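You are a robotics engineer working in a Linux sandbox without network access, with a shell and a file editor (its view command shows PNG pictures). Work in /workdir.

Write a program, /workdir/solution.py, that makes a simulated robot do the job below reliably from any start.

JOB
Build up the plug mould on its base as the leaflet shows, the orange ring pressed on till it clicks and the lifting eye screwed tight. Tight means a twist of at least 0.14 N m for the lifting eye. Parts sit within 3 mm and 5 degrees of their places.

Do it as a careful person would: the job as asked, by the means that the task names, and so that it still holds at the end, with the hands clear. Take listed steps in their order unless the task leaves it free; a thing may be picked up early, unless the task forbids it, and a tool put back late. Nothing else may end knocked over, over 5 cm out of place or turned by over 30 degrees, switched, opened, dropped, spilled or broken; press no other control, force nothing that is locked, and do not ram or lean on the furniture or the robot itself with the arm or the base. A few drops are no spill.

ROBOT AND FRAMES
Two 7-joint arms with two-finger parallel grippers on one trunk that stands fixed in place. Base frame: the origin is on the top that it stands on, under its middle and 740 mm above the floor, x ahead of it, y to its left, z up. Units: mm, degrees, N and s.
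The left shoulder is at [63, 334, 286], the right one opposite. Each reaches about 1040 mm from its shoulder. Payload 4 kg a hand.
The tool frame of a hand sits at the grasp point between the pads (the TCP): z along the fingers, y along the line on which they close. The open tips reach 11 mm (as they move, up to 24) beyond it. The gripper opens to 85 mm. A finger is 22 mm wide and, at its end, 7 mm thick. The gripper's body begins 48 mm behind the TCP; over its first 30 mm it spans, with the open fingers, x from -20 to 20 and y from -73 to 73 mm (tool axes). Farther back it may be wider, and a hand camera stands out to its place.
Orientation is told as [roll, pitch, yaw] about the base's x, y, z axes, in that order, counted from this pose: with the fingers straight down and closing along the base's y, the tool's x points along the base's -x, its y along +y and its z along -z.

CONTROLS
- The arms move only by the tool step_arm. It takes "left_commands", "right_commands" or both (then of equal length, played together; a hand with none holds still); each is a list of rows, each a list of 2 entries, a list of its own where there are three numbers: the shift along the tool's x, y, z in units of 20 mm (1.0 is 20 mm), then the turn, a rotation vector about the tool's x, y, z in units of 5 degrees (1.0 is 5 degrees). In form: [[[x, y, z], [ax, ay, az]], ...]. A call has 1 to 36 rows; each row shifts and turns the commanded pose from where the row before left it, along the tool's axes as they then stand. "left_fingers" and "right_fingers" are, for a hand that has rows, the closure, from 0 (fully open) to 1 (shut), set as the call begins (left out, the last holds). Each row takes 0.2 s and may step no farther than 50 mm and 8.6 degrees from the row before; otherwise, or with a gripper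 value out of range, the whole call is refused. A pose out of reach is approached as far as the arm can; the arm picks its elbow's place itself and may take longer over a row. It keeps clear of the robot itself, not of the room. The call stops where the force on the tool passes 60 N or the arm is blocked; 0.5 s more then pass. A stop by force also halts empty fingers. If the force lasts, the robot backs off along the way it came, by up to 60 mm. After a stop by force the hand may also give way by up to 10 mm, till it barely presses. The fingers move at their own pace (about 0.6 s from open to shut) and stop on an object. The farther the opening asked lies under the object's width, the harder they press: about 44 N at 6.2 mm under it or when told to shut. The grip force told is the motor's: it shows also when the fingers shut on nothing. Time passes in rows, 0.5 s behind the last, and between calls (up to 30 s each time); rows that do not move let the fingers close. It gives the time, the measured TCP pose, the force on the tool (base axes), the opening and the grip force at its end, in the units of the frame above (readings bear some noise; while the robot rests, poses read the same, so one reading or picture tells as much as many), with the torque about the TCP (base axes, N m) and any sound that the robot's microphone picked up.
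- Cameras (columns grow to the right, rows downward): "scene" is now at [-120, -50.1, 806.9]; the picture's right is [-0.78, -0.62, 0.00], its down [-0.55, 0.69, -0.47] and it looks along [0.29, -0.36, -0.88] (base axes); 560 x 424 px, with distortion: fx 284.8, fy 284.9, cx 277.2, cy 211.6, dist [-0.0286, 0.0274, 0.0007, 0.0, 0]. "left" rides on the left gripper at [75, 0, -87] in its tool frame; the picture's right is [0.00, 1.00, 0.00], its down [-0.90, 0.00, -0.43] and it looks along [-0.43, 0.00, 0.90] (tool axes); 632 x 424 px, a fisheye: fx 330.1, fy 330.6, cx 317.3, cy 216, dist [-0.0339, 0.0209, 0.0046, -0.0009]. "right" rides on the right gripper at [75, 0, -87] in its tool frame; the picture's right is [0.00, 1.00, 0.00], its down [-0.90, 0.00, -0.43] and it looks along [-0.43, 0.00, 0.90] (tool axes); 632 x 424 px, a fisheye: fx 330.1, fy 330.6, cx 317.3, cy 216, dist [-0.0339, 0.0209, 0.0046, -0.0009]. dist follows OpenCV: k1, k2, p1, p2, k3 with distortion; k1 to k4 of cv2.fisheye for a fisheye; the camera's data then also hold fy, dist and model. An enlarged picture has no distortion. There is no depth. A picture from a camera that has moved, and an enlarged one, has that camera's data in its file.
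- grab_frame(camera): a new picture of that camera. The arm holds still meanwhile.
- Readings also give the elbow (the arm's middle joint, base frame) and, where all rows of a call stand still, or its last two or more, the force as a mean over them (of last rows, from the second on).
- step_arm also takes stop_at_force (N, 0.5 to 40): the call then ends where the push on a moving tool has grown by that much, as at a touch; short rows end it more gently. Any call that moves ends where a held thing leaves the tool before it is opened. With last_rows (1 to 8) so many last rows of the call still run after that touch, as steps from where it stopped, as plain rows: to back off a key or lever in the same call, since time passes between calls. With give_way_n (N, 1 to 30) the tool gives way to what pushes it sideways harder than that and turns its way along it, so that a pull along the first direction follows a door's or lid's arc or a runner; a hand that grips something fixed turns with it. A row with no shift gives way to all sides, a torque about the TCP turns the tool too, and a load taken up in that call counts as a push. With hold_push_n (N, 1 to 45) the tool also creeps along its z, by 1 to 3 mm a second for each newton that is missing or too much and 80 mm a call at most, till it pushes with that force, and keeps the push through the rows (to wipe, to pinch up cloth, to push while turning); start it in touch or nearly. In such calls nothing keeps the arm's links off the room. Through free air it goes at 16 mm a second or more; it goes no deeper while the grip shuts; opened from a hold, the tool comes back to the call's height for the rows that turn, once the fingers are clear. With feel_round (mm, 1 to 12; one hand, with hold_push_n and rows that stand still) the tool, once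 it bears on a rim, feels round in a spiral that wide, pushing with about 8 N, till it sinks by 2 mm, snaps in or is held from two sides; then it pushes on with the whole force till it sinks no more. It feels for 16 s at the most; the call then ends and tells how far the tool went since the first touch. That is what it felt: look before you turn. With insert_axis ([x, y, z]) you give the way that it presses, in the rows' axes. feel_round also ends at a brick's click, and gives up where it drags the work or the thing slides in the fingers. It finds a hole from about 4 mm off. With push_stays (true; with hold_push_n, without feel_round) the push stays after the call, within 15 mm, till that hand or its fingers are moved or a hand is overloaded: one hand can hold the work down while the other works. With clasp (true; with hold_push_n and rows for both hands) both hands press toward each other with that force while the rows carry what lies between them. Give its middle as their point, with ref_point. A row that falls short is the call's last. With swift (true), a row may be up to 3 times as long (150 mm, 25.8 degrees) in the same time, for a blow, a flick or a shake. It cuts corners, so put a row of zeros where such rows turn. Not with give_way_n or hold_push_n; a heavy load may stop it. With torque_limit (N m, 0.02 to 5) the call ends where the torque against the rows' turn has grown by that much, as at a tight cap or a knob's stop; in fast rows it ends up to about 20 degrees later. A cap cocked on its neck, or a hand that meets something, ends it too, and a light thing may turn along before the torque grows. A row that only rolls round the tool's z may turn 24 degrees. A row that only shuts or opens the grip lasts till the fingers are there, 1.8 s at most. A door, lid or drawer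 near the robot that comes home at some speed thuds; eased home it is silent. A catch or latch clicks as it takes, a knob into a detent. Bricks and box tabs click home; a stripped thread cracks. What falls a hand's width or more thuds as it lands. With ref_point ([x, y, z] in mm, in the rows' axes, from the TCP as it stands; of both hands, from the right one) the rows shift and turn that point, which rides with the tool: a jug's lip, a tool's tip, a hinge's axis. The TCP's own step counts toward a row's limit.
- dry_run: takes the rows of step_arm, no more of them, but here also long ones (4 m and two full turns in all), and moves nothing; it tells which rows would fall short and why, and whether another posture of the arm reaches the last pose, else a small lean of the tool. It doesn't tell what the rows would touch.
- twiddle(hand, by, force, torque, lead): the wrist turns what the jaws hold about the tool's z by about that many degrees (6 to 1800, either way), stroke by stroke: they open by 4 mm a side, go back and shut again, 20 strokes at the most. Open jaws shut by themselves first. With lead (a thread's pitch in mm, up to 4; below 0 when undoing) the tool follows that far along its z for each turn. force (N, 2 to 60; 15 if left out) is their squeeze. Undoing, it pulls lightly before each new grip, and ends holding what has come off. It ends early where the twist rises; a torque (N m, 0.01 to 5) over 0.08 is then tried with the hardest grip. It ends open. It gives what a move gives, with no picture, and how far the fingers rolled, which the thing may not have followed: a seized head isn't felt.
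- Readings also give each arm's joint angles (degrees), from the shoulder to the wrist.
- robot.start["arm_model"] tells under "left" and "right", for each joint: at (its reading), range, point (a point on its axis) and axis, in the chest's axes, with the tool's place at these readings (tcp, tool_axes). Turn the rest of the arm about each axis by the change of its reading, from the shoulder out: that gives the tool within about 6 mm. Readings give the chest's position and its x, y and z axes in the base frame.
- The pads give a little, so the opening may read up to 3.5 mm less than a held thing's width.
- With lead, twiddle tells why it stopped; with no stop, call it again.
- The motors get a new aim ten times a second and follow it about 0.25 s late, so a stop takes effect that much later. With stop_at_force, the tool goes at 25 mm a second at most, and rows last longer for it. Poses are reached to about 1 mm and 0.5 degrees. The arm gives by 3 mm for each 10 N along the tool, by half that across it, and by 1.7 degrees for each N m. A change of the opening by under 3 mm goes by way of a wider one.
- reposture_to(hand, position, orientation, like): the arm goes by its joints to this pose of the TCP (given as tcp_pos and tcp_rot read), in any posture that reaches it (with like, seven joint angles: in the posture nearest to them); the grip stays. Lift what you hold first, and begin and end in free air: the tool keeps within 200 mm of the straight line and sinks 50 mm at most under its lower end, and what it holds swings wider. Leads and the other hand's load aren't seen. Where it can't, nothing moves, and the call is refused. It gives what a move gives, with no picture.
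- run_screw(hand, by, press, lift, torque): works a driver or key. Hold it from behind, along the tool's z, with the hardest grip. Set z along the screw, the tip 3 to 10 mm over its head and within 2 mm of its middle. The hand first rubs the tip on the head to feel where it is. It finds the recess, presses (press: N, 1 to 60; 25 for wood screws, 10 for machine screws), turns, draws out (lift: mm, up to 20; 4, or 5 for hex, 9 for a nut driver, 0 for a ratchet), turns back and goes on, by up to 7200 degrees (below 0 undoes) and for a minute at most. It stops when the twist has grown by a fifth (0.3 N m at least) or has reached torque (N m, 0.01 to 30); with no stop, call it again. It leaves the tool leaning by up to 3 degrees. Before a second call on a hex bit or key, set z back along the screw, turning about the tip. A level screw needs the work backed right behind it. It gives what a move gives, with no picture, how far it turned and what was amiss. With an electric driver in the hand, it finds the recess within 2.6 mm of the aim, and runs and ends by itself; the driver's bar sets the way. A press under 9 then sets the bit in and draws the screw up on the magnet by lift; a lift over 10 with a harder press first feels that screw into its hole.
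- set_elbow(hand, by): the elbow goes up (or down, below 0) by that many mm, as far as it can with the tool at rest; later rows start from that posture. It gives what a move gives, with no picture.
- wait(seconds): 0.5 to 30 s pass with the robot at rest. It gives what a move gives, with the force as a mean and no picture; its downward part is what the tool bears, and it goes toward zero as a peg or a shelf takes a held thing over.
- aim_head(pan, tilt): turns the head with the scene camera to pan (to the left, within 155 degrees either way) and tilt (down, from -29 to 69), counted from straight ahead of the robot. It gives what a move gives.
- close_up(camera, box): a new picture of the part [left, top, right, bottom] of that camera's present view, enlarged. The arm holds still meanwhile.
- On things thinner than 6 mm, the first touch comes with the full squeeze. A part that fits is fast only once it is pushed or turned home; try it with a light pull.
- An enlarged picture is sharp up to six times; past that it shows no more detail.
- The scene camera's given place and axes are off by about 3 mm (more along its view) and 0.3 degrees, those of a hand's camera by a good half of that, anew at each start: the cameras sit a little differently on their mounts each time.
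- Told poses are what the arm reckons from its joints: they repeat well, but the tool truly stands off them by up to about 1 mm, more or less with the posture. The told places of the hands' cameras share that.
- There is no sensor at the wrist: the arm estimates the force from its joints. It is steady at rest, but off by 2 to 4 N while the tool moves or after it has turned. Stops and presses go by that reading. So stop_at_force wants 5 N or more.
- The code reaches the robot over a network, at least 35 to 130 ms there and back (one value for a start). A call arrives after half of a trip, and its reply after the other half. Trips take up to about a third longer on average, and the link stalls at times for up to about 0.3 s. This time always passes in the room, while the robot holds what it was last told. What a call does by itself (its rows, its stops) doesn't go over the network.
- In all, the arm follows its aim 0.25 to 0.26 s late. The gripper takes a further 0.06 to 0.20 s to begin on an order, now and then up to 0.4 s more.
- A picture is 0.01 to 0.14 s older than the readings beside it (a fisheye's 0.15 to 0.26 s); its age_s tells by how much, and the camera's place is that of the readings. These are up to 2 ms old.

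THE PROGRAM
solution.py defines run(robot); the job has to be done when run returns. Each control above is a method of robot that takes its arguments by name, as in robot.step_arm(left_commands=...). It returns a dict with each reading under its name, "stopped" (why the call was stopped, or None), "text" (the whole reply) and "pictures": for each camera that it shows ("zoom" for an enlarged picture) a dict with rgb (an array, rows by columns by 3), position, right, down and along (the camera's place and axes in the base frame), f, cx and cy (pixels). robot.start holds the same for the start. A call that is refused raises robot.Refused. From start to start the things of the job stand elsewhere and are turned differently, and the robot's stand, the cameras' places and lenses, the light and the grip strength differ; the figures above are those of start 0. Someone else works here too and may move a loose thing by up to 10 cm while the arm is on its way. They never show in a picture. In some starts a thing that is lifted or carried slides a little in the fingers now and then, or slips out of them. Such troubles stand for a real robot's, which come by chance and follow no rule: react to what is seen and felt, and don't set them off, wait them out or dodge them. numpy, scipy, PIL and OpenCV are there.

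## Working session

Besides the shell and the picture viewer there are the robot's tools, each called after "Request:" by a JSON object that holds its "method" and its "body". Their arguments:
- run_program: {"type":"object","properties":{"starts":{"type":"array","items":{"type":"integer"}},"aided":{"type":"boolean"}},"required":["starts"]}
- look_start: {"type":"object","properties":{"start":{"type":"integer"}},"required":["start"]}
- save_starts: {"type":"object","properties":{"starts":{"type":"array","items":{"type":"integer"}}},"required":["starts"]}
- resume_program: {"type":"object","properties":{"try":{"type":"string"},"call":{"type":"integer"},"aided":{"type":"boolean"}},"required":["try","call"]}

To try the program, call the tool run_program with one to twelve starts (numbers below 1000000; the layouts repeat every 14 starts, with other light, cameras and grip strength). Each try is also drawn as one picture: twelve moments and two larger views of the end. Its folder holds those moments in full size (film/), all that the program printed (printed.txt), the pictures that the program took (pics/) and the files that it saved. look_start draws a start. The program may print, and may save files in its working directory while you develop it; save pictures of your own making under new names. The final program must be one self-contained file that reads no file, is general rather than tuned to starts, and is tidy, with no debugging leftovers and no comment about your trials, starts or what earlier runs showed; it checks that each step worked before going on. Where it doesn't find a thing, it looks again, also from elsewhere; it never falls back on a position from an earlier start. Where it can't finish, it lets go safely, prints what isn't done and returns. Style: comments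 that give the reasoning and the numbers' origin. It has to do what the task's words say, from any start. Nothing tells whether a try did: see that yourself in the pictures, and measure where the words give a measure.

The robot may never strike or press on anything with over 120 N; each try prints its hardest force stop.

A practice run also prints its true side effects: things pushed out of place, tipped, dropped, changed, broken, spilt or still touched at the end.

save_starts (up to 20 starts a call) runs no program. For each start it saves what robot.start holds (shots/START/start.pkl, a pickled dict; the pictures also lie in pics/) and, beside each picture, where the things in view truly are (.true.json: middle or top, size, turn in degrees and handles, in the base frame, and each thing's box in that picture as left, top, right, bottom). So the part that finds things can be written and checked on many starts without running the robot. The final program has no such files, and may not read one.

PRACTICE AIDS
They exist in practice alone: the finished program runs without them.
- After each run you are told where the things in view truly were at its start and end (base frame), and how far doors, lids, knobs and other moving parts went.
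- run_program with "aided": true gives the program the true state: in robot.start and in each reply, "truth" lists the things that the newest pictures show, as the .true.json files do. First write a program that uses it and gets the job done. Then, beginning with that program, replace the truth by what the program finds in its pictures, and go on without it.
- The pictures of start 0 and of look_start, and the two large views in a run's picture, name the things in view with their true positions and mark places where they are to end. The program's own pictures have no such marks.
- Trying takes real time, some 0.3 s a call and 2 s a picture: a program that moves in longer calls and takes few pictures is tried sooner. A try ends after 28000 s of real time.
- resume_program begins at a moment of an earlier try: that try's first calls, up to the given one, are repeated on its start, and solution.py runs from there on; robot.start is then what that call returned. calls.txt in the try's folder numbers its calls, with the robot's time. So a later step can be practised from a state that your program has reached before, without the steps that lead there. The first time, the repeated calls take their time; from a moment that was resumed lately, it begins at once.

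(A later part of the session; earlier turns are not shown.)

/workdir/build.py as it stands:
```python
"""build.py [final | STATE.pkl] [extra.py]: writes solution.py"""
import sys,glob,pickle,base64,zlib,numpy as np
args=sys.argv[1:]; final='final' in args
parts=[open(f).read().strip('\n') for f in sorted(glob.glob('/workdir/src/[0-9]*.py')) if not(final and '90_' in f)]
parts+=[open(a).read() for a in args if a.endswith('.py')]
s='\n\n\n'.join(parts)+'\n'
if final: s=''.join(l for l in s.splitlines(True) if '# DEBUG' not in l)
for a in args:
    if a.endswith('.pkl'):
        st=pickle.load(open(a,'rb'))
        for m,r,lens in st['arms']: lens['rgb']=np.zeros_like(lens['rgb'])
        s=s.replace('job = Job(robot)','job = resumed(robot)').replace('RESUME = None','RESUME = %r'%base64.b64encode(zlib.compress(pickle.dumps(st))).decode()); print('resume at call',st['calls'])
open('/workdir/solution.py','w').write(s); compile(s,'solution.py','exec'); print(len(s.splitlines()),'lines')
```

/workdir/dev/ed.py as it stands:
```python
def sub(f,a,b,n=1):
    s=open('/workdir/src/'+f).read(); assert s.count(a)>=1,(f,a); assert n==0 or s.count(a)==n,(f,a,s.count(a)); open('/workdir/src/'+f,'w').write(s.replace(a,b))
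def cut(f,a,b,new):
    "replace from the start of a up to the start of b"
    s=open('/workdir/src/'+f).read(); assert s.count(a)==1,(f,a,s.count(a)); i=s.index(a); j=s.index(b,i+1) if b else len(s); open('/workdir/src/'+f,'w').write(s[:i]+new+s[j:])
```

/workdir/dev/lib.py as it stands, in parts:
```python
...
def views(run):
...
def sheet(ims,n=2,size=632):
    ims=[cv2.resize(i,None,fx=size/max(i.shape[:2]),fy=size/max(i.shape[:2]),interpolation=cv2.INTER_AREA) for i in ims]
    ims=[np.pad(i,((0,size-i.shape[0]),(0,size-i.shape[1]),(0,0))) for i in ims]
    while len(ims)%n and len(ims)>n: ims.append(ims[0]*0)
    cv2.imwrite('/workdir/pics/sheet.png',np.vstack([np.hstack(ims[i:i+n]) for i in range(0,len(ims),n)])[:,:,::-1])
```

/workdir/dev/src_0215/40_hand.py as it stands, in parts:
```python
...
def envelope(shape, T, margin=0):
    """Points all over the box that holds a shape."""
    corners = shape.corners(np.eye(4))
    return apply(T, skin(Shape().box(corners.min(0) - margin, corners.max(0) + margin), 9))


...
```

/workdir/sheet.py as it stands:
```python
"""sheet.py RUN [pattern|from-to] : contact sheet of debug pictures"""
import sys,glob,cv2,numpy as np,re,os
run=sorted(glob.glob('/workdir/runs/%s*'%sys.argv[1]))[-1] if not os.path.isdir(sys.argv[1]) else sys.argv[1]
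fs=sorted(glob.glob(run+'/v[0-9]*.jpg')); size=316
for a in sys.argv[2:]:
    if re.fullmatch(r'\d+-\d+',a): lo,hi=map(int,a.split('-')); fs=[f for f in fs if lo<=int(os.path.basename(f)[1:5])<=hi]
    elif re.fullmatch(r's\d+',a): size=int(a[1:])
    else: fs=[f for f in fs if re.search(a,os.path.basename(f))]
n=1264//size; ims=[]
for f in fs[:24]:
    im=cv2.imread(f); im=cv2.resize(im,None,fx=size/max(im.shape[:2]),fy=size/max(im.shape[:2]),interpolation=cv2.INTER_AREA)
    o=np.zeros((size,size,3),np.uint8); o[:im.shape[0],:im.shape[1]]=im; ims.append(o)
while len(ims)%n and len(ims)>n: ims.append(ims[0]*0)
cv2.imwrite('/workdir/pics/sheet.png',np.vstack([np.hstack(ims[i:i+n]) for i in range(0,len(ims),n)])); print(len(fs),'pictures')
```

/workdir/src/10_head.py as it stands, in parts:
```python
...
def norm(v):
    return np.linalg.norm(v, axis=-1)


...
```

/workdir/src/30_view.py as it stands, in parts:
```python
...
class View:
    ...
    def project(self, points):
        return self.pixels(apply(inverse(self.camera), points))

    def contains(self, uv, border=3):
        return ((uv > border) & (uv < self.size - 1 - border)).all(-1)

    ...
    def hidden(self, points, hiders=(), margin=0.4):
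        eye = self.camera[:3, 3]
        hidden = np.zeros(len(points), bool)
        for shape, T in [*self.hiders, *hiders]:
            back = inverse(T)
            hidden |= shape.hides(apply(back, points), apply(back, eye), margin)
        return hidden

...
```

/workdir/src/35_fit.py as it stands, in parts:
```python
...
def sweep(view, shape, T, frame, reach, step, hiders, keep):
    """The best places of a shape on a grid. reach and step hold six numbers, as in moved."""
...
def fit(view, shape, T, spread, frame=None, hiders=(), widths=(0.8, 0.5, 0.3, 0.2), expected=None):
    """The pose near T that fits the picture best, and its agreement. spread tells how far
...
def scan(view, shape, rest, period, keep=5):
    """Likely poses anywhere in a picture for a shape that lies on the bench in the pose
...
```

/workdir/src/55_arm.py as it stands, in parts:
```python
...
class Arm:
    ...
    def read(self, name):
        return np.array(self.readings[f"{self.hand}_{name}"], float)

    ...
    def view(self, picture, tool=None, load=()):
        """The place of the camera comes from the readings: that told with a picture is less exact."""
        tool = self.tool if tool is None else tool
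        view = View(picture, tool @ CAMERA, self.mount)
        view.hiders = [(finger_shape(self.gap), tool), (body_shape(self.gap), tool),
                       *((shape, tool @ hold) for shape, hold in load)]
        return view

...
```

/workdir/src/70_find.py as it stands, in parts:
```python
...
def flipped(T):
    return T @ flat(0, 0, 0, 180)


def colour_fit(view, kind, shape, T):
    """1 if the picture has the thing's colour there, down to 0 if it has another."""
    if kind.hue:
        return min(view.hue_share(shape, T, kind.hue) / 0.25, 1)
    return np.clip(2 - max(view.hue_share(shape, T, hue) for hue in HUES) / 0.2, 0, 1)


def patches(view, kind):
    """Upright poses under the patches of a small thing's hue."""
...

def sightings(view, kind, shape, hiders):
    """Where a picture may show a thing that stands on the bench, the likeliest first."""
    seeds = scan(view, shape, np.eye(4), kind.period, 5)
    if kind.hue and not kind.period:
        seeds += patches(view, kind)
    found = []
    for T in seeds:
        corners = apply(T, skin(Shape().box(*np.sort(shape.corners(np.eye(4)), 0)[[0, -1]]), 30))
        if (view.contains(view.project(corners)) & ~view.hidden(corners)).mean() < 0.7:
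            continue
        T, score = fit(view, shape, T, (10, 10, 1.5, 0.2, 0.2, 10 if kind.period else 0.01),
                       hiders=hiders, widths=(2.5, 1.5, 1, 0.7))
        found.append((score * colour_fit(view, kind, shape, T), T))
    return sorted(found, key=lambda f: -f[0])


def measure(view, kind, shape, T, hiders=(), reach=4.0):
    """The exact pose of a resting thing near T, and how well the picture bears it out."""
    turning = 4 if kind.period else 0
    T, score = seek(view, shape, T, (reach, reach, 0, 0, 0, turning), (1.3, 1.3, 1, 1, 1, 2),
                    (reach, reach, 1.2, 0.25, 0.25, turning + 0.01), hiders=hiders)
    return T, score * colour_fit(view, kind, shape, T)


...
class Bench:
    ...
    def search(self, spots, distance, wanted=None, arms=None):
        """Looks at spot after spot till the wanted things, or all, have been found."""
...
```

View /workdir/runs/025_start17/film.png

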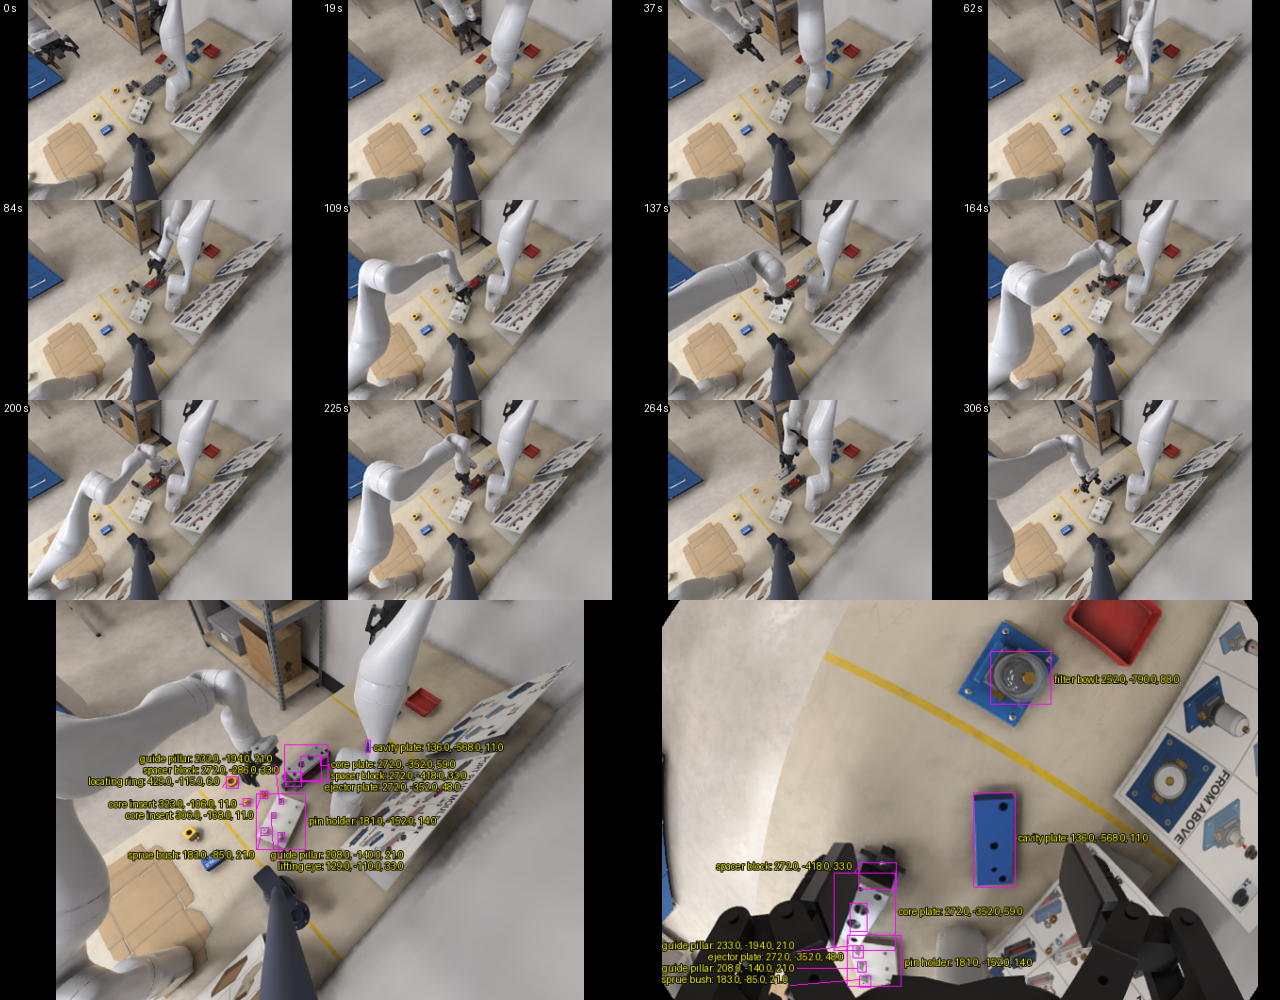

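```bash
cd /workdir && python3 build.py >/dev/null && time python3 dev/t_base.py && cat > /tmp/a.py <<'EOF'
exec(open('/workdir/dev/lib.py').read())
V=views('025_start22'); print(list(V))
ims=[v.rgb.astype(np.uint8) for (n,name),(v,Ts) in V.items()][:6]
sheet(ims,3,520)
EOF
python3 /tmp/a.py
```

```text
14 4 vis 0.98 true 0.60 off 0.7 [('0.60', '1', '0')] cam [67.59 -54.29 416.33]
14 17 vis 0.77 true 0.54 off 0.6 [('0.24', '1', '-180'), ('0.11', '473', '-89'), ('0.11', '483', '90')] cam [-29.15 187.02 381.70]
15 4 vis 0.98 true 0.54 off 1.0 [('0.54', '1', '0'), ('0.21', '27', '1')] cam [125.43 -47.48 420.01]
15 15 vis 0.78 true 0.54 off 2.2 [('0.54', '2', '0'), ('0.09', '544', '-91'), ('0.06', '403', '6')] cam [-30.79 190.20 377.95]
15 22 vis 0.65 true 0.60 off 1.7 [('0.23', '271', '165'), ('0.00', '234', '-26')] cam [-20.87 -188.84 379.88]
16 4 vis 0.99 true 0.63 off 1.7 [('0.19', '11', '180'), ('0.10', '258', '19')] cam [26.19 -60.53 419.85]
16 17 vis 1.00 true 0.58 off 1.0 [('0.58', '1', '0')] cam [178.20 -59.75 419.67]
16 24 vis 0.77 true 0.55 off 2.1 [('0.20', '2', '-180'), ('0.11', '541', '90'), ('0.09', '471', '-89')] cam [-30.33 188.96 378.11]
16 29 vis 0.64 true 0.62 off 0.9 [('0.31', '256', '18')] cam [-19.41 -189.86 379.65]
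16 31 vis 0.99 true 0.62 off 1.2 [('0.36', '1', '-180')] cam [59.12 0.43 379.65]
17 4 vis 0.89 true 0.60 off 0.9 [('0.20', '245', '-173'), ('0.19', '2', '-180'), ('0.18', '13', '0')] cam [41.78 -89.68 420.91]
17 11 vis 0.69 true 0.58 off 1.4 [('0.00', '256', '28')] cam [190.90 -89.57 420.69]
17 15 vis 0.99 true 0.62 off 2.1 [('0.62', '2', '0'), ('0.15', '34', '-0')] cam [120.74 90.75 421.11]
18 4 vis 0.94 true 0.63 off 0.5 [('0.36', '8', '-1')] cam [61.84 -74.64 420.57]
18 15 vis 1.00 true 0.60 off 2.1 [('0.60', '2', '0')] cam [213.13 -74.99 420.65]
18 22 vis 0.74 true 0.51 off 1.0 [('0.51', '1', '0'), ('0.10', '538', '-91'), ('0.08', '475', '92')] cam [-29.12 190.92 379.33]
19 4 vis 0.88 true 0.64 off 1.1 [('0.64', '1', '0'), ('0.00', '162', '38')] cam [65.45 -102.80 420.08]
19 15 vis 0.51 true 0.51 off 1.8 [('0.10', '378', '0'), ('0.10', '312', '9'), ('0.09', '324', '-171')] cam [-29.33 192.32 380.52]
20 4 vis 1.00 true 0.63 off 1.6 [('0.31', '2', '179')] cam [-50.89 -46.48 420.35]
20 14 vis 0.97 true 0.52 off 1.3 [('0.52', '1', '-0'), ('0.17', '33', '-179'), ('0.06', '244', '0')] cam [-155.86 113.25 380.40]
20 17 vis 0.61 true 0.64 off 2.0 [('0.13', '277', '-28'), ('0.06', '471', '-0'), ('0.00', '296', '17')] cam [121.57 -148.35 380.50]
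21 4 vis 1.00 true 0.61 off 1.4 [('0.61', '1', '-0')] cam [77.31 -36.81 421.94]
21 16 vis 0.59 true 0.58 off 1.9 [] cam [-28.80 190.28 382.14]
21 18 vis 0.80 true 0.64 off 2.3 [('0.28', '3', '-180'), ('0.21', '239', '31'), ('0.00', '236', '-14')] cam [-21.01 -190.48 381.88]
22 4 vis 0.78 true 0.56 off 1.4 [('0.26', '10', '0'), ('0.00', '208', '-13')] cam [170.28 -58.47 419.33]
22 16 vis 1.00 true 0.53 off 2.9 [('0.00', '213', '-15')] cam [320.55 -58.47 419.23]
22 20 vis 0.97 true 0.58 off 2.9 [] cam [250.05 121.43 419.43]
23 4 vis 1.00 true 0.64 off 2.3 [('0.31', '2', '179'), ('0.00', '241', '-7')] cam [-45.19 -70.04 418.23]
23 17 vis 0.97 true 0.59 off 2.2 [('0.59', '2', '-0'), ('0.09', '43', '-180')] cam [-155.28 113.52 378.61]
24 4 vis 1.00 true 0.64 off 1.1 [('0.29', '27', '1'), ('0.27', '5', '-180'), ('0.04', '326', '0')] cam [68.63 -67.49 420.84]
24 17 vis 0.59 true 0.55 off 2.6 [] cam [-30.34 188.84 381.41]
25 4 vis 0.99 true 0.62 off 1.0 [('0.24', '26', '0'), ('0.20', '219', '-179'), ('0.19', '11', '-180')] cam [72.74 -44.76 425.93]
25 15 vis 1.00 true 0.59 off 2.6 [('0.59', '3', '0'), ('0.18', '28', '2')] cam [223.93 -45.52 425.78]
25 25 vis 0.76 true 0.50 off 1.0 [('0.51', '1', '0'), ('0.12', '499', '91'), ('0.10', '515', '-90')] cam [-31.78 190.21 382.03]
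25 32 vis 0.59 true 0.62 off 0.6 [('0.26', '220', '-179'), ('0.01', '271', '17')] cam [-20.59 -191.53 386.53]
25 35 vis 0.98 true 0.62 off 0.9 [('0.62', '1', '0'), ('0.12', '223', '2'), ('0.12', '460', '179')] cam [60.04 -1.27 385.27]
0 gaze-base [-77.  19.] right-base [202. -61.];  1 gaze-base [119. -27.] right-base [ 168. -167.];  2 gaze-base [117. -15.] right-base [168. -66.];  3 gaze-base [-87. 127.] right-base [ 138. -286.];  4 gaze-base [ 3. 63.] right-base [ 235. -112.];  5 gaze-base [-26. 161.] right-base [ 128. -120.];  6 gaze-base [-194.   51.] right-base [-112. -102.];  7 gaze-base [40. 60.] right-base [ 195. -116.];  8 gaze-base [92. -6.] right-base [ 133. -214.];  9 gaze-base [13. 95.] right-base [ -75. -111.];  10 gaze-base [  42. -106.] right-base [ 139. -378.];  11 gaze-base [10. 41.] right-base [ 202. -199.];  12 gaze-base [161.  72.] right-base [204. -58.];  13 gaze-base [16. 39.] right-base [ 276. -271.];  [(4, 'search'), (5, 'spot base'), (6, 'spot cavity plate'), (7, 'spot ejector plate'), (8, 'spot locating ring'), (9, 'spot locating ring'), (10, 'spot locating ring'), (11, 'spot core insert'), (12, 'spot core insert'), (13, 'spot spacer block'), (14, 'spot spacer block'), (16, 'search'), (17, 'spot holder'), (18, 'spot core plate'), (20, 'search'), (21, 'spot locating ring'), (22, 'spot spacer block'), (24, 'search'), (26, 'search')]
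real	0m49.366s
user	0m41.457s
sys	0m3.293s
```

View /workdir/pics/sheet.png

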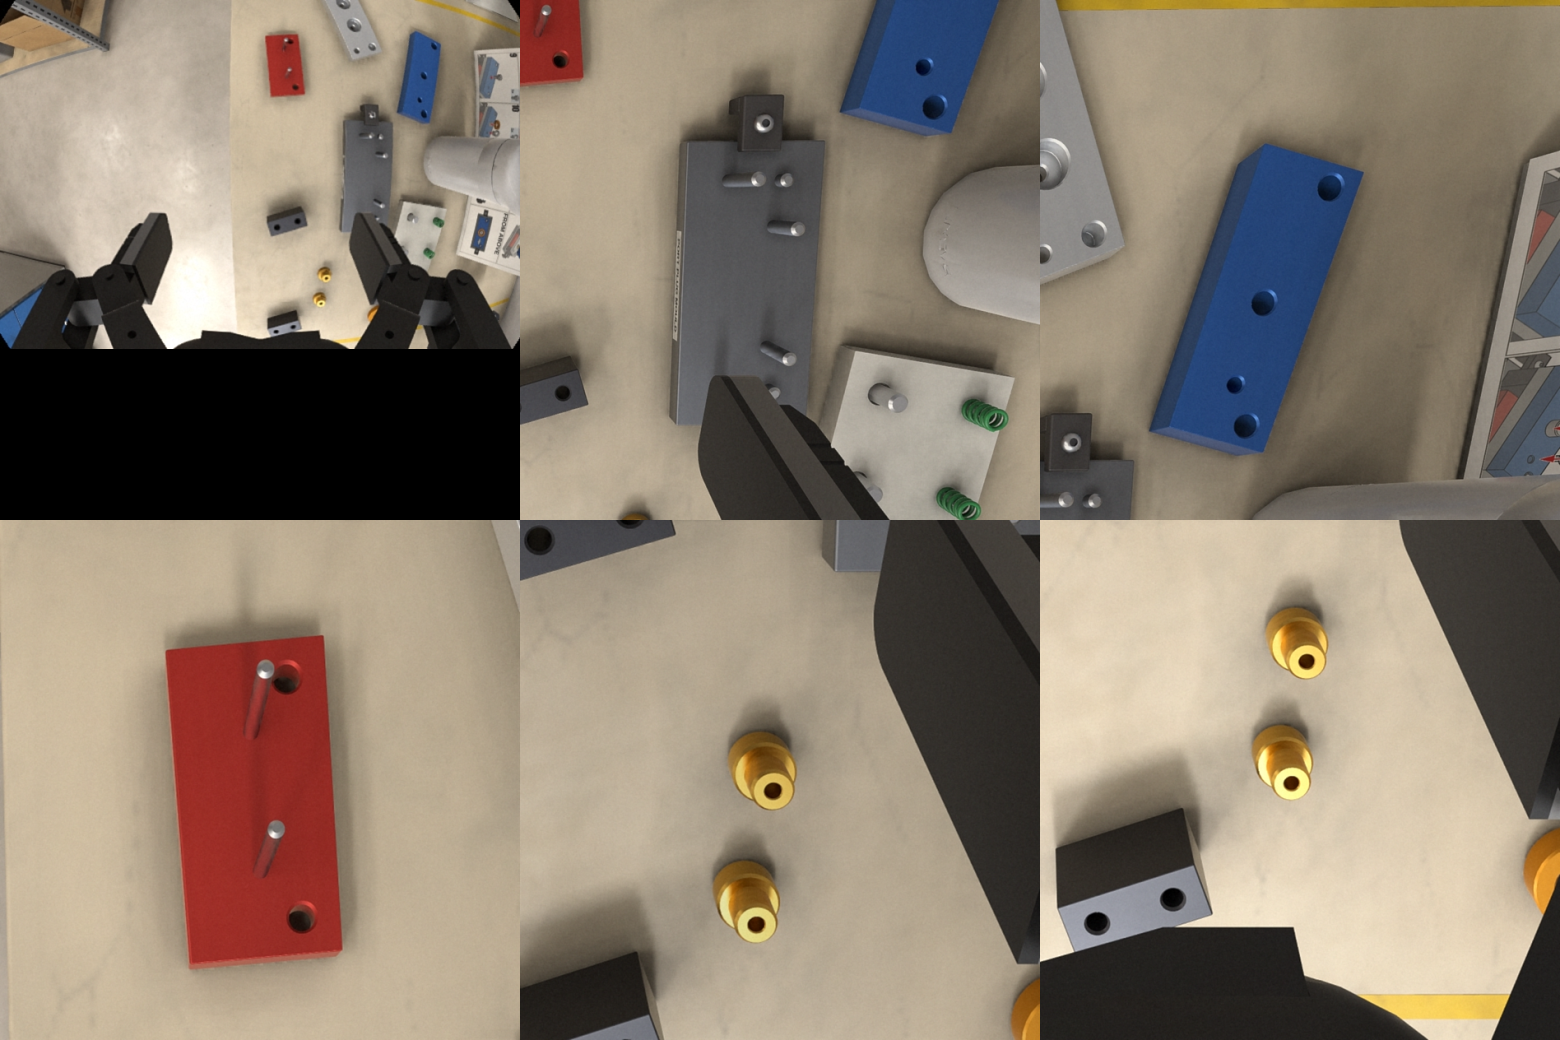

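```bash
cd /workdir && cp -r src dev/src_0330 && cat > /tmp/e.py <<'EOF'
exec(open('/workdir/dev/ed.py').read())
cut('70_find.py','def sightings(','def measure(','''def sightings(view, kind, shape, hiders):
    """Where a picture may show a thing that stands on the bench, the likeliest first."""
    seeds = scan(view, shape, np.eye(4), kind.period, 6)
    if kind.period == 360:  # the outlines alone are the same both ways round
        seeds += [flipped(T) for T in seeds]
    if kind.hue and not kind.period:
        seeds += patches(view, kind)
    found, length = [], np.ptp(shape.corners(np.eye(4))[:, 0])
    for T in seeds:
        corners = envelope(shape, T)[::7]
        if (view.contains(view.project(corners)) & ~view.hidden(corners)).mean() < 0.6:
            continue
        # Long edges match as well a little farther along, so holes and pins have to decide.
        for T in sweep(view, shape, T, T, (length / 6, 4, 0, 0, 0, 2 * bool(kind.period)), (2,) * 6, hiders, 1):
            T, score = fit(view, shape, T, (10, 10, 1.5, 0.2, 0.2, 10 if kind.period else 0.01),
                           hiders=hiders, widths=(2, 1.2, 0.7))
            found.append((score * colour_fit(view, kind, shape, T), T))
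    return sorted(found, key=lambda f: -f[0])


''')
EOF
python3 /tmp/e.py && python3 build.py && time python3 dev/t_base.py | grep -v gaze
```

```text
2012 lines
14 4 vis 0.98 true 0.60 off 0.7 [('0.60', '1', '0'), ('0.24', '2', '-180')] cam [67.59 -54.29 416.33]
14 17 vis 0.77 true 0.54 off 0.6 [('0.54', '1', '-0'), ('0.24', '2', '-180'), ('0.13', '504', '89')] cam [-29.15 187.02 381.70]
15 4 vis 0.98 true 0.54 off 1.0 [('0.54', '1', '0'), ('0.54', '1', '0'), ('0.30', '27', '-180')] cam [125.43 -47.48 420.01]
15 15 vis 0.78 true 0.54 off 2.2 [('0.54', '2', '0'), ('0.25', '3', '-180'), ('0.14', '527', '-91')] cam [-30.79 190.20 377.95]
15 22 vis 0.65 true 0.60 off 1.7 [('0.60', '2', '-0'), ('0.31', '32', '180'), ('0.23', '271', '165')] cam [-20.87 -188.84 379.88]
16 4 vis 0.99 true 0.63 off 1.7 [('0.63', '2', '0'), ('0.29', '2', '-180'), ('0.11', '238', '-162')] cam [26.19 -60.53 419.85]
16 17 vis 1.00 true 0.58 off 1.0 [('0.58', '1', '0'), ('0.29', '28', '180'), ('0.02', '181', '165')] cam [178.20 -59.75 419.67]
16 24 vis 0.77 true 0.55 off 2.1 [('0.55', '2', '-0'), ('0.20', '2', '-180'), ('0.13', '515', '90')] cam [-30.33 188.96 378.11]
16 29 vis 0.64 true 0.62 off 0.9 [('0.62', '1', '-0'), ('0.62', '1', '-0'), ('0.35', '29', '-180')] cam [-19.41 -189.86 379.65]
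16 31 vis 0.99 true 0.62 off 1.2 [('0.62', '1', '0'), ('0.36', '1', '-180'), ('0.17', '451', '-178')] cam [59.12 0.43 379.65]
17 4 vis 0.89 true 0.60 off 0.9 [('0.60', '1', '0'), ('0.60', '1', '0'), ('0.25', '28', '179')] cam [41.78 -89.68 420.91]
17 11 vis 0.69 true 0.58 off 1.4 [('0.58', '1', '0'), ('0.28', '28', '179'), ('0.12', '245', '-173')] cam [190.90 -89.57 420.69]
17 15 vis 0.99 true 0.62 off 2.1 [('0.62', '2', '0'), ('0.62', '2', '0'), ('0.28', '29', '-179')] cam [120.74 90.75 421.11]
18 4 vis 0.94 true 0.63 off 0.5 [('0.63', '1', '0'), ('0.28', '28', '180')] cam [61.84 -74.64 420.57]
18 15 vis 1.00 true 0.60 off 2.1 [('0.60', '2', '0'), ('0.27', '28', '180')] cam [213.13 -74.99 420.65]
18 22 vis 0.74 true 0.51 off 1.0 [('0.51', '1', '0'), ('0.22', '2', '-180'), ('0.15', '521', '90')] cam [-29.12 190.92 379.33]
19 4 vis 0.88 true 0.64 off 1.1 [('0.64', '1', '0'), ('0.25', '29', '-180'), ('0.00', '162', '38')] cam [65.45 -102.80 420.08]
19 15 vis 0.51 true 0.51 off 1.8 [('0.18', '394', '-178'), ('0.15', '398', '2'), ('0.14', '391', '-178')] cam [-29.33 192.32 380.52]
20 4 vis 1.00 true 0.63 off 1.6 [('0.63', '2', '-0'), ('0.31', '2', '179')] cam [-50.89 -46.48 420.35]
20 14 vis 0.97 true 0.52 off 1.3 [('0.53', '1', '-0'), ('0.52', '1', '-0'), ('0.18', '20', '179')] cam [-155.86 113.25 380.40]
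20 17 vis 0.61 true 0.64 off 2.0 [('0.64', '2', '0'), ('0.29', '11', '-179'), ('0.22', '275', '153')] cam [121.57 -148.35 380.50]
21 4 vis 1.00 true 0.61 off 1.4 [('0.61', '1', '-0'), ('0.61', '1', '-0'), ('0.29', '2', '-180')] cam [77.31 -36.81 421.94]
21 16 vis 0.59 true 0.58 off 1.9 [] cam [-28.80 190.28 382.14]
21 18 vis 0.80 true 0.64 off 2.3 [('0.64', '2', '-0'), ('0.64', '2', '-0'), ('0.28', '22', '-179')] cam [-21.01 -190.48 381.88]
22 4 vis 0.78 true 0.56 off 1.4 [('0.56', '1', '0'), ('0.30', '28', '180'), ('0.00', '211', '-22')] cam [170.28 -58.47 419.33]
22 16 vis 1.00 true 0.53 off 2.9 [('0.00', '215', '165'), ('0.00', '213', '-15')] cam [320.55 -58.47 419.23]
22 20 vis 0.97 true 0.58 off 2.9 [('0.58', '3', '0'), ('0.21', '26', '-180')] cam [250.05 121.43 419.43]
23 4 vis 1.00 true 0.64 off 2.3 [('0.64', '2', '-1'), ('0.31', '2', '179'), ('0.00', '237', '-7')] cam [-45.19 -70.04 418.23]
23 17 vis 0.97 true 0.59 off 2.2 [('0.59', '2', '-0'), ('0.24', '28', '-176'), ('0.24', '28', '-176')] cam [-155.28 113.52 378.61]
24 4 vis 1.00 true 0.64 off 1.1 [('0.64', '1', '0'), ('0.64', '1', '0'), ('0.29', '27', '-179')] cam [68.63 -67.49 420.84]
24 17 vis 0.59 true 0.55 off 2.6 [('0.11', '316', '-5'), ('0.09', '315', '174')] cam [-30.34 188.84 381.41]
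25 4 vis 0.99 true 0.62 off 1.0 [('0.62', '1', '-0'), ('0.62', '1', '-0'), ('0.28', '2', '-180')] cam [72.74 -44.76 425.93]
25 15 vis 1.00 true 0.59 off 2.6 [('0.59', '3', '0'), ('0.59', '3', '0'), ('0.24', '29', '180')] cam [223.93 -45.52 425.78]
25 25 vis 0.76 true 0.50 off 1.0 [('0.50', '1', '0'), ('0.20', '26', '180'), ('0.13', '506', '90')] cam [-31.78 190.21 382.03]
25 32 vis 0.59 true 0.62 off 0.6 [('0.25', '218', '1'), ('0.20', '222', '-176'), ('0.05', '274', '-160')] cam [-20.59 -191.53 386.53]
25 35 vis 0.98 true 0.62 off 0.9 [('0.62', '1', '0'), ('0.34', '0', '-180'), ('0.16', '453', '-179')] cam [60.04 -1.27 385.27]
real	1m6.535s
user	0m54.487s
sys	0m2.874s
```

```bash
cd /workdir && grep -h " held " runs/025_start17/log.txt | cut -c1-150; echo; for s in $(seq 14 25); do grep -h " held " runs/025_start$s/log.txt | python3 -c "
import sys,re,numpy as np
out=[]
for l in sys.stdin:
    m=re.search(r'#(\d+) held ([a-z ]+) \[(.*?)\] (\S+) (\S+) (\S+) TRUE \[(.*?)\] tilt (\S+) \((\S+)\)',l)
    if m:
        t=np.array(m[7].split(),float)
        if np.linalg.norm(t)>2.2 or abs(float(m[8])-float(m[9]))>2: out.append('%s %s fit[%s] %s true[%s] %s/%s'%(m[1],m[2],m[3],m[4],m[7],m[8],m[9]))
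print($s,*out,sep='\n   ')"; done
```

```text
#31 held ejector plate [-0.13 -0.00 0.38] -0.07 0.82 52.00 TRUE [0.48 0.47 -0.17] tilt 1 (0)
#35 held ejector plate [-0.06 -0.05 -0.08] -0.44 0.82 52.00 TRUE [-0.43 0.52 0.65] tilt 0 (0)
#54 held return spring [0.51 0.05 -0.73] -1.81 0.81 14.00 TRUE [-0.48 -0.08 0.91] tilt 1 (0)
#58 held return spring [0.53 0.05 -0.93] -2.00 0.81 14.00 TRUE [-0.49 -0.69 0.35] tilt 1 (0)
#74 held return spring [-4.57 0.24 5.85] -2.24 0.71 14.00 TRUE [0.57 -0.22 0.36] tilt 1 (0)
#79 held return spring [-0.52 0.31 3.13] 3.10 0.70 14.00 TRUE [0.05 0.06 0.15] tilt 1 (0)
#96 held spacer block [0.80 0.04 -0.75] 0.01 0.82 58.00 TRUE [0.18 -0.77 0.25] tilt 1 (0)
#100 held spacer block [-0.08 -0.04 0.36] 0.58 0.70 58.00 TRUE [-0.02 -0.02 -0.40] tilt 0 (0)
#118 held spacer block [-0.16 0.02 0.11] 0.62 0.91 58.00 TRUE [0.60 0.20 0.08] tilt 0 (0)
#122 held spacer block [0.42 0.02 -0.02] 0.69 0.88 58.00 TRUE [0.07 -0.26 0.16] tilt 0 (0)
#141 held core plate [0.32 -0.04 0.14] -0.10 0.71 58.00 TRUE [0.17 0.21 -0.13] tilt 0 (0)
#146 held core plate [0.09 0.02 0.02] 0.14 0.71 58.00 TRUE [-0.43 -0.11 0.07] tilt 0 (0)
#162   ! step_arm left stopped in row 7 (left hand): the held thing left the tool; the commanded pose is now the measured one

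14
15
   238 guide pillar fit[-1.31 -0.03 -1.02] -2.98 true[-0.02 1.06 -1.28] 5/1
16
   97 return spring fit[-1.06 0.02 -2.02] -0.55 true[-0.73 1.44 1.50] 1/0
17
18
   80 return spring fit[0.72 -0.08 -0.19] -2.05 true[0.49 1.59 -2.48] 1/0
   84 return spring fit[1.57 -0.06 -0.09] 7.27 true[0.29 2.69 -2.28] 1/0
19
20
   50 return spring fit[-1.08 0.10 1.38] 3.58 true[-0.59 -0.39 2.12] 0/0
21
22
23
24
   324 lifting eye fit[4.13 -0.18 -4.87] -0.77 true[-0.19 -0.26 10.22] 1/0
   325 lifting eye fit[-2.71 0.02 3.45] 0.42 true[0.81 -0.26 10.22] 1/0
25
   90 return spring fit[0.33 -0.07 -1.05] 5.82 true[1.89 -1.28 1.39] 1/0
   94 return spring fit[0.43 -0.04 -1.06] 6.14 true[0.85 -1.38 1.79] 0/0
```

```bash
cd /workdir && awk '/CHECKPOINT 13/{f=1} f' runs/025_start24/log.txt | head -32 | cut -c1-210; sed -n '303,329p' runs/025_start24/moves.txt | cut -c1-190; python3 sheet.py 025_start24 306-326
```

```text
#301 CHECKPOINT 13 t 580.50 real 1797
#302 PLAN lifting eye to base <46.0 0.0 79.0 yaw 90.0 tilt 0.0> left cost 4.32 width 8 tilt 44 z 49.0 yaw -66>-180
#306 seen lifting eye <93.4 -32.9 6.7 yaw 113.4 tilt 0.1> moved [-0.29 -0.05 -0.27] 0.66 TRUE [0.59 -0.10 1.31] tilt 0 (0)
#309 grip 8.10 [-1.40 -1.90 0.30] [0.59 0.13]
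#311   ! dry_run left left hand would fall short: row 3, 4, 5, 6, 7, 8, 9, 10, 11, 12, 13, 14 (row 3: the arm would meet the other arm; short by 5.0 mm and 2.0 degrees; another posture of the arm reaches the la
#311 carry by joints False
#312 TROUBLE reposture_to was refused: it found no way there; nothing moved
#315 held lifting eye [-5.18 0.14 7.31] 1.55 0.49 8.10 TRUE [-0.52 -0.40 0.47] tilt 0 (0)
#316 held lifting eye [-7.01 0.14 10.00] 1.31 0.37 8.10 TRUE [0.48 -0.40 1.47] tilt 0 (0)
#316 TROUBLE the lifting eye sits askew in the fingers
#319 held lifting eye [-5.11 0.10 7.27] 1.55 0.48 8.10 TRUE [-0.12 0.45 0.53] tilt 0 (0)
#320 held lifting eye [-5.72 0.17 7.31] 0.96 0.45 8.10 TRUE [-0.12 0.45 0.53] tilt 0 (0)
#321 holder [-0.05 -0.14 0.50] [-0.32 0.04 0.10] 0.78
#323 down False [-0.31 0.19 -5.67] [0.10 -0.05 -0.06] [-0.30 1.60 -1.00]
#324 held lifting eye [4.13 -0.18 -4.87] -0.77 0.46 8.10 TRUE [-0.19 -0.26 10.22] tilt 1 (0)
#325 held lifting eye [-2.71 0.02 3.45] 0.42 0.41 8.10 TRUE [0.81 -0.26 10.22] tilt 1 (0)
#325 home -5.67 0.00 0.27
#329 PLAN lifting eye to base <46.0 0.0 79.0 yaw 75.0 tilt 0.0> left cost 0.05 width 8 tilt 0 z 48.2 yaw -6>165
#333 seen lifting eye <172.7 -64.0 6.6 yaw -6.3 tilt 0.2> moved [0.08 -0.19 -0.41] 0.82 TRUE [-0.64 0.01 1.45] tilt 0 (0)
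#336 grip 8.10 [-0.10 0.40 -1.20] [1.35 0.31]
#341 held lifting eye [-0.07 -0.02 0.50] 0.12 0.82 8.10 TRUE [0.73 -0.69 1.35] tilt 0 (0)
#342 base [0.54 -0.41 -0.33] [0.12 -0.22 -0.19] 0.81
#344 down False [0.07 0.16 -0.10] [-0.05 -0.18 0.38] [-0.10 1.70 4.70]
#345 held lifting eye [0.02 0.02 -0.09] 0.01 0.78 8.10 TRUE [0.13 -0.67 0.97] tilt 0 (0)
#345 home -0.10 7.50 0.04
#346 stroke 179.90 False [0.84 0.87 0.06] [6.00 -1.10 -0.30] 8.10 [65.90 45.00 -4.60 71.60 3.80 63.70 123.50]
#347 twist 0.04
#348 eye [1.10 0.07 6.69] -179.48 0.24 0.87 TRUE [0.28 -0.53 8.37] tilt 0 (0)
#352 stroke 180.10 False [1.44 1.01 0.21] [5.00 -6.20 -5.70] 8.10 [65.60 45.10 -5.00 71.80 4.00 63.50 123.90]
#353 twist -0.07
#354 eye [0.56 0.93 5.83] -179.95 0.16 0.88 TRUE [0.28 0.47 7.37] tilt 0 (0)
#357 stroke 180.00 False [1.16 0.61 0.41] [5.40 -4.50 -4.30] 8.10 [65.60 45.00 -5.30 71.90 4.40 63.10 123.80]
#303 1814s t=592.7 reposture_to left [[97.80 -42.70 215.20] [-0.10 44.10 -66.60] [8.20 -4.80 -6.70] [60.20 51.40 -36.80 69.80 8.30 106.60 150.10] 85.10]
#304 1814s t=592.7 dry_run left [[97.80 -42.70 215.20] [-0.10 44.10 -66.60] [8.20 -4.80 -6.70] [60.20 51.40 -36.80 69.80 8.30 106.60 150.10] 85.10]
#305 1817s t=594.5 step_arm left [[98.30 -43.30 103.80] [0.00 44.10 -66.50] [7.00 -4.20 -8.20] [60.30 60.50 -35.40 74.40 13.10 94.30 150.70] 85.10]
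#306 1820s t=594.5 close_up left [[98.30 -43.30 103.80] [0.00 44.10 -66.50] [7.00 -4.20 -8.20] [60.30 60.50 -35.40 74.40 13.10 94.30 150.70] 85.10]
#307 1824s t=597.0 step_arm left [[98.10 -43.30 91.70] [0.50 43.80 -66.10] [6.90 -3.80 -7.20] [60.60 61.40 -35.10 74.80 13.70 92.90 150.40] 19.60]
#308 1827s t=599.4 step_arm left [[98.00 -42.70 55.90] [-0.20 43.90 -66.60] [-1.40 -1.60 0.50] [60.60 64.80 -34.60 75.20 15.10 89.50 150.90] 19.60]
#309 1830s t=600.6 step_arm left [[98.00 -42.50 55.90] [-0.10 43.90 -66.60] [-1.40 -1.90 0.30] [60.60 64.80 -34.60 75.20 15.10 89.50 150.90] 8.10]
#310 1833s t=602.2 step_arm left [[98.10 -42.50 81.70] [-0.20 43.90 -66.60] [0.20 -0.30 -1.80] [60.20 62.50 -35.50 75.10 14.30 91.80 150.50] 8.10]
#311 1842s t=602.2 dry_run left [[98.10 -42.50 81.70] [-0.20 43.90 -66.60] [0.20 -0.30 -1.80] [60.20 62.50 -35.50 75.10 14.30 91.80 150.50] 8.10]
#312 1845s t=606.6 step_arm left [[98.60 -42.50 214.50] [-0.20 43.90 -66.60] [-0.30 -1.30 0.70] [59.70 51.70 -37.90 69.90 8.90 106.50 149.60] 8.10]
#313 1849s t=606.6 dry_run left [[98.60 -42.50 214.50] [-0.20 43.90 -66.60] [-0.30 -1.30 0.70] [59.70 51.70 -37.90 69.90 8.90 106.50 149.60] 8.10]
#314 1861s t=613.2 step_arm left [[221.20 -33.90 86.70] [0.20 44.20 -6.50] [-1.10 0.80 1.70] [30.50 56.10 -27.40 85.60 -8.30 74.40 137.70] 8.10]
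#315 1863s t=613.2 close_up left [[221.20 -33.90 86.70] [0.20 44.20 -6.50] [-1.10 0.80 1.70] [30.50 56.10 -27.40 85.60 -8.30 74.40 137.70] 8.10]
#316 1868s t=613.2 close_up left [[221.20 -33.90 86.70] [0.20 44.20 -6.50] [-1.10 0.80 1.70] [30.50 56.10 -27.40 85.60 -8.30 74.40 137.70] 8.10]
#317 1871s t=613.2 dry_run left [[221.20 -33.90 86.70] [0.20 44.20 -6.50] [-1.10 0.80 1.70] [30.50 56.10 -27.40 85.60 -8.30 74.40 137.70] 8.10]
#318 1880s t=621.0 step_arm left [[221.70 -34.50 87.70] [-0.40 43.90 -6.60] [-2.50 -0.10 2.10] [30.20 55.70 -27.70 86.00 -8.40 73.80 137.70] 8.10]
#319 1882s t=621.0 close_up left [[221.70 -34.50 87.70] [-0.40 43.90 -6.60] [-2.50 -0.10 2.10] [30.20 55.70 -27.70 86.00 -8.40 73.80 137.70] 8.10]
#320 1887s t=621.0 close_up left [[221.70 -34.50 87.70] [-0.40 43.90 -6.60] [-2.50 -0.10 2.10] [30.20 55.70 -27.70 86.00 -8.40 73.80 137.70] 8.10]
#321 1891s t=621.0 close_up left [[221.70 -34.50 87.70] [-0.40 43.90 -6.60] [-2.50 -0.10 2.10] [30.20 55.70 -27.70 86.00 -8.40 73.80 137.70] 8.10]
#322 1895s t=624.4 step_arm left [[182.70 -65.00 83.40] [0.30 42.80 -6.20] [-1.10 0.50 2.10] [35.30 55.70 -28.80 87.00 -9.60 69.80 133.30] 8.10]
#323 1900s t=627.5 step_arm left [[182.60 -65.20 60.40] [0.30 42.80 -6.20] [-0.30 1.60 -1.00] [36.00 57.90 -27.50 87.10 -9.60 67.70 134.70] 8.10]
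#324 1903s t=627.5 close_up left [[182.60 -65.20 60.40] [0.30 42.80 -6.20] [-0.30 1.60 -1.00] [36.00 57.90 -27.50 87.10 -9.60 67.70 134.70] 8.10]
#325 1906s t=627.5 close_up left [[182.60 -65.20 60.40] [0.30 42.80 -6.20] [-0.30 1.60 -1.00] [36.00 57.90 -27.50 87.10 -9.60 67.70 134.70] 8.10]
#326 1910s t=630.2 step_arm left [[182.70 -65.40 60.70] [0.30 42.80 -6.20] [-0.50 1.70 -0.80] [36.00 57.80 -27.50 87.10 -9.60 67.70 134.70] 16.00]
#327 1912s t=631.9 step_arm left [[182.60 -65.50 99.00] [0.30 42.80 -6.20] [0.00 0.40 0.50] [35.30 54.00 -28.80 86.80 -10.20 71.40 132.90] 16.00]
#328 1915s t=633.5 step_arm left [[182.70 -65.50 98.80] [0.30 42.80 -6.20] [-0.10 0.30 0.60] [35.30 54.00 -28.80 86.80 -10.20 71.40 132.90] 85.10]
#329 1917s t=635.1 step_arm left [[183.10 -65.40 215.50] [0.20 42.70 -6.20] [-0.50 0.50 0.50] [34.40 43.60 -30.70 81.70 -13.70 85.00 128.10] 85.10]
8 pictures
```

View /workdir/pics/sheet.png

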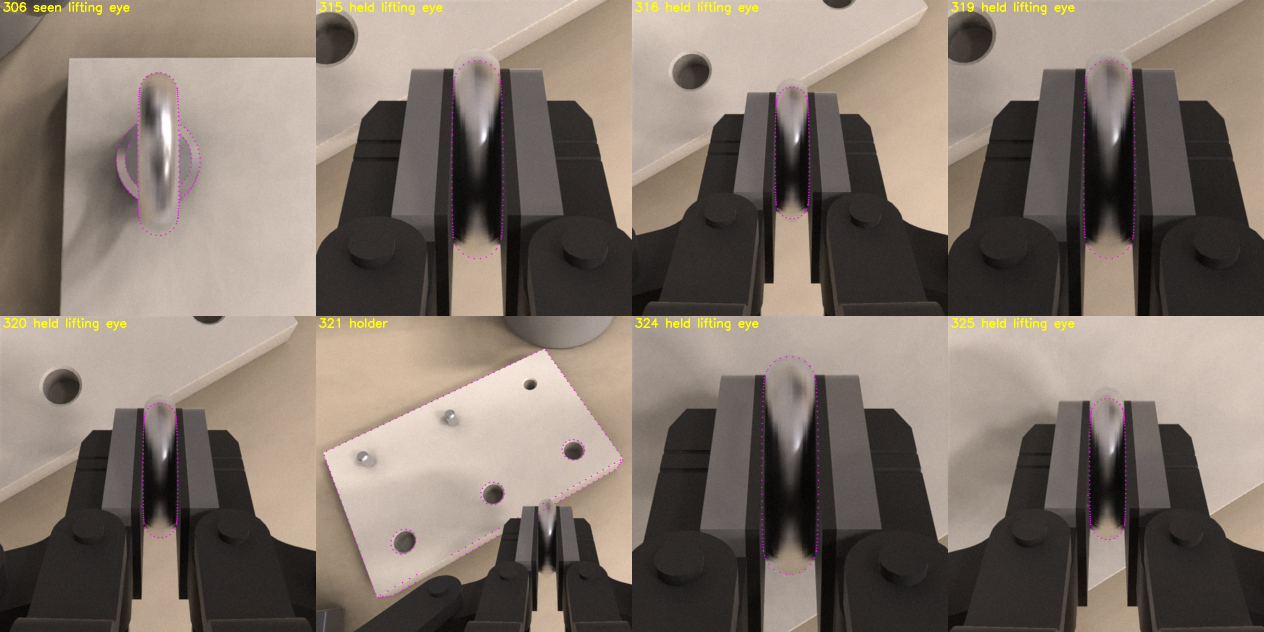

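```bash
cd /workdir && cat runs/025_start*/log.txt | python3 -c "
import sys,re,numpy as np,collections
R=collections.defaultdict(list);S=collections.defaultdict(list);B=collections.defaultdict(list)
for l in sys.stdin:
    m=re.search(r'#(\d+) held ([a-z ]+) \[(.*?)\] (\S+) (\S+) (\S+)',l)
    if m: R[m[2]].append((float(m[5]),np.linalg.norm(np.array(m[3].split(),float)),abs(float(m[4]))))
    m=re.search(r'#(\d+) seen ([a-z ]+) <.*?\] (\S+) TRUE',l)
    if m: S[m[2]].append(float(m[3]))
    m=re.search(r'#(\d+) (base|holder) \[.*\] (\S+)$',l)
    if m: B[m[2]].append(float(m[3]))
for k,r in R.items():
    r=np.array(r);print(k,len(r),'score',np.sort(r[:,0])[:6],'shift',np.round(np.sort(r[:,1])[-4:],1),'tilt',np.sort(r[:,2])[-4:])
for k,r in S.items(): print('seen',k,np.sort(r)[:9])
for k,r in B.items(): print(k,len(r),np.sort(r)[:9])
"
```

```text
ejector plate 20 score [0.71 0.75 0.81 0.82 0.82 0.82] shift [0.5 0.6 0.6 0.7] tilt [0.39 0.4  0.4  0.44]
return spring 52 score [0.38 0.43 0.45 0.49 0.51 0.54] shift [ 7.4  7.6  8.6 14.5] tilt [ 7.27  7.89  9.46 11.08]
spacer block 40 score [0.7  0.73 0.81 0.81 0.82 0.82] shift [0.6 0.9 1.  1.1] tilt [0.69 0.7  0.71 0.83]
core plate 20 score [0.69 0.71 0.71 0.71 0.72 0.72] shift [0.4 0.7 0.8 0.9] tilt [0.25 0.33 0.57 1.08]
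core insert 38 score [0.65 0.67 0.69 0.7  0.71 0.73] shift [0.8 0.8 0.8 0.9] tilt [1.25 1.5  1.69 1.83]
guide pillar 30 score [0.5  0.54 0.56 0.6  0.63 0.63] shift [1.4 1.5 1.7 3.9] tilt [1.13 1.14 2.98 4.79]
cavity plate 14 score [0.86 0.87 0.87 0.87 0.88 0.88] shift [0.3 0.4 0.6 0.7] tilt [0.34 0.36 0.36 0.4 ]
sprue bush 14 score [0.81 0.84 0.84 0.85 0.88 0.89] shift [0.5 0.7 0.9 1.3] tilt [0.27 0.34 0.35 0.49]
locating ring 14 score [0.87 0.88 0.88 0.88 0.9  0.91] shift [0.4 0.4 0.4 0.4] tilt [0.48 0.68 0.75 0.94]
lifting eye 22 score [0.37 0.41 0.45 0.46 0.48 0.49] shift [ 8.9  9.   9.3 12.2] tilt [0.96 1.31 1.55 1.55]
seen ejector plate [0.22 0.85 0.87 0.87 0.89 0.9  0.9  0.91 0.92]
seen return spring [0.72 0.75 0.76 0.77 0.78 0.78 0.78 0.79 0.79]
seen spacer block [-0.    0.02  0.91  0.92  0.93  0.93  0.93  0.96  0.96]
seen core plate [0.79 0.8  0.81 0.81 0.81 0.83 0.84 0.85 0.86]
seen core insert [0.   0.19 0.81 0.82 0.83 0.83 0.83 0.84 0.84]
seen guide pillar [0.77 0.77 0.79 0.8  0.81 0.81 0.81 0.82 0.82]
seen cavity plate [0.9  0.9  0.91 0.92 0.94 0.96 0.96]
seen sprue bush [0.85 0.86 0.87 0.87 0.87 0.88 0.93]
seen locating ring [0.91 0.92 0.93 0.94 0.94 0.95 0.97]
seen lifting eye [0.66 0.72 0.82 0.82 0.83 0.86 0.86 0.89 0.89]
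base 237 [0.   0.56 0.62 0.64 0.65 0.66 0.67 0.67 0.67]
holder 2 [0.78 0.86]
```

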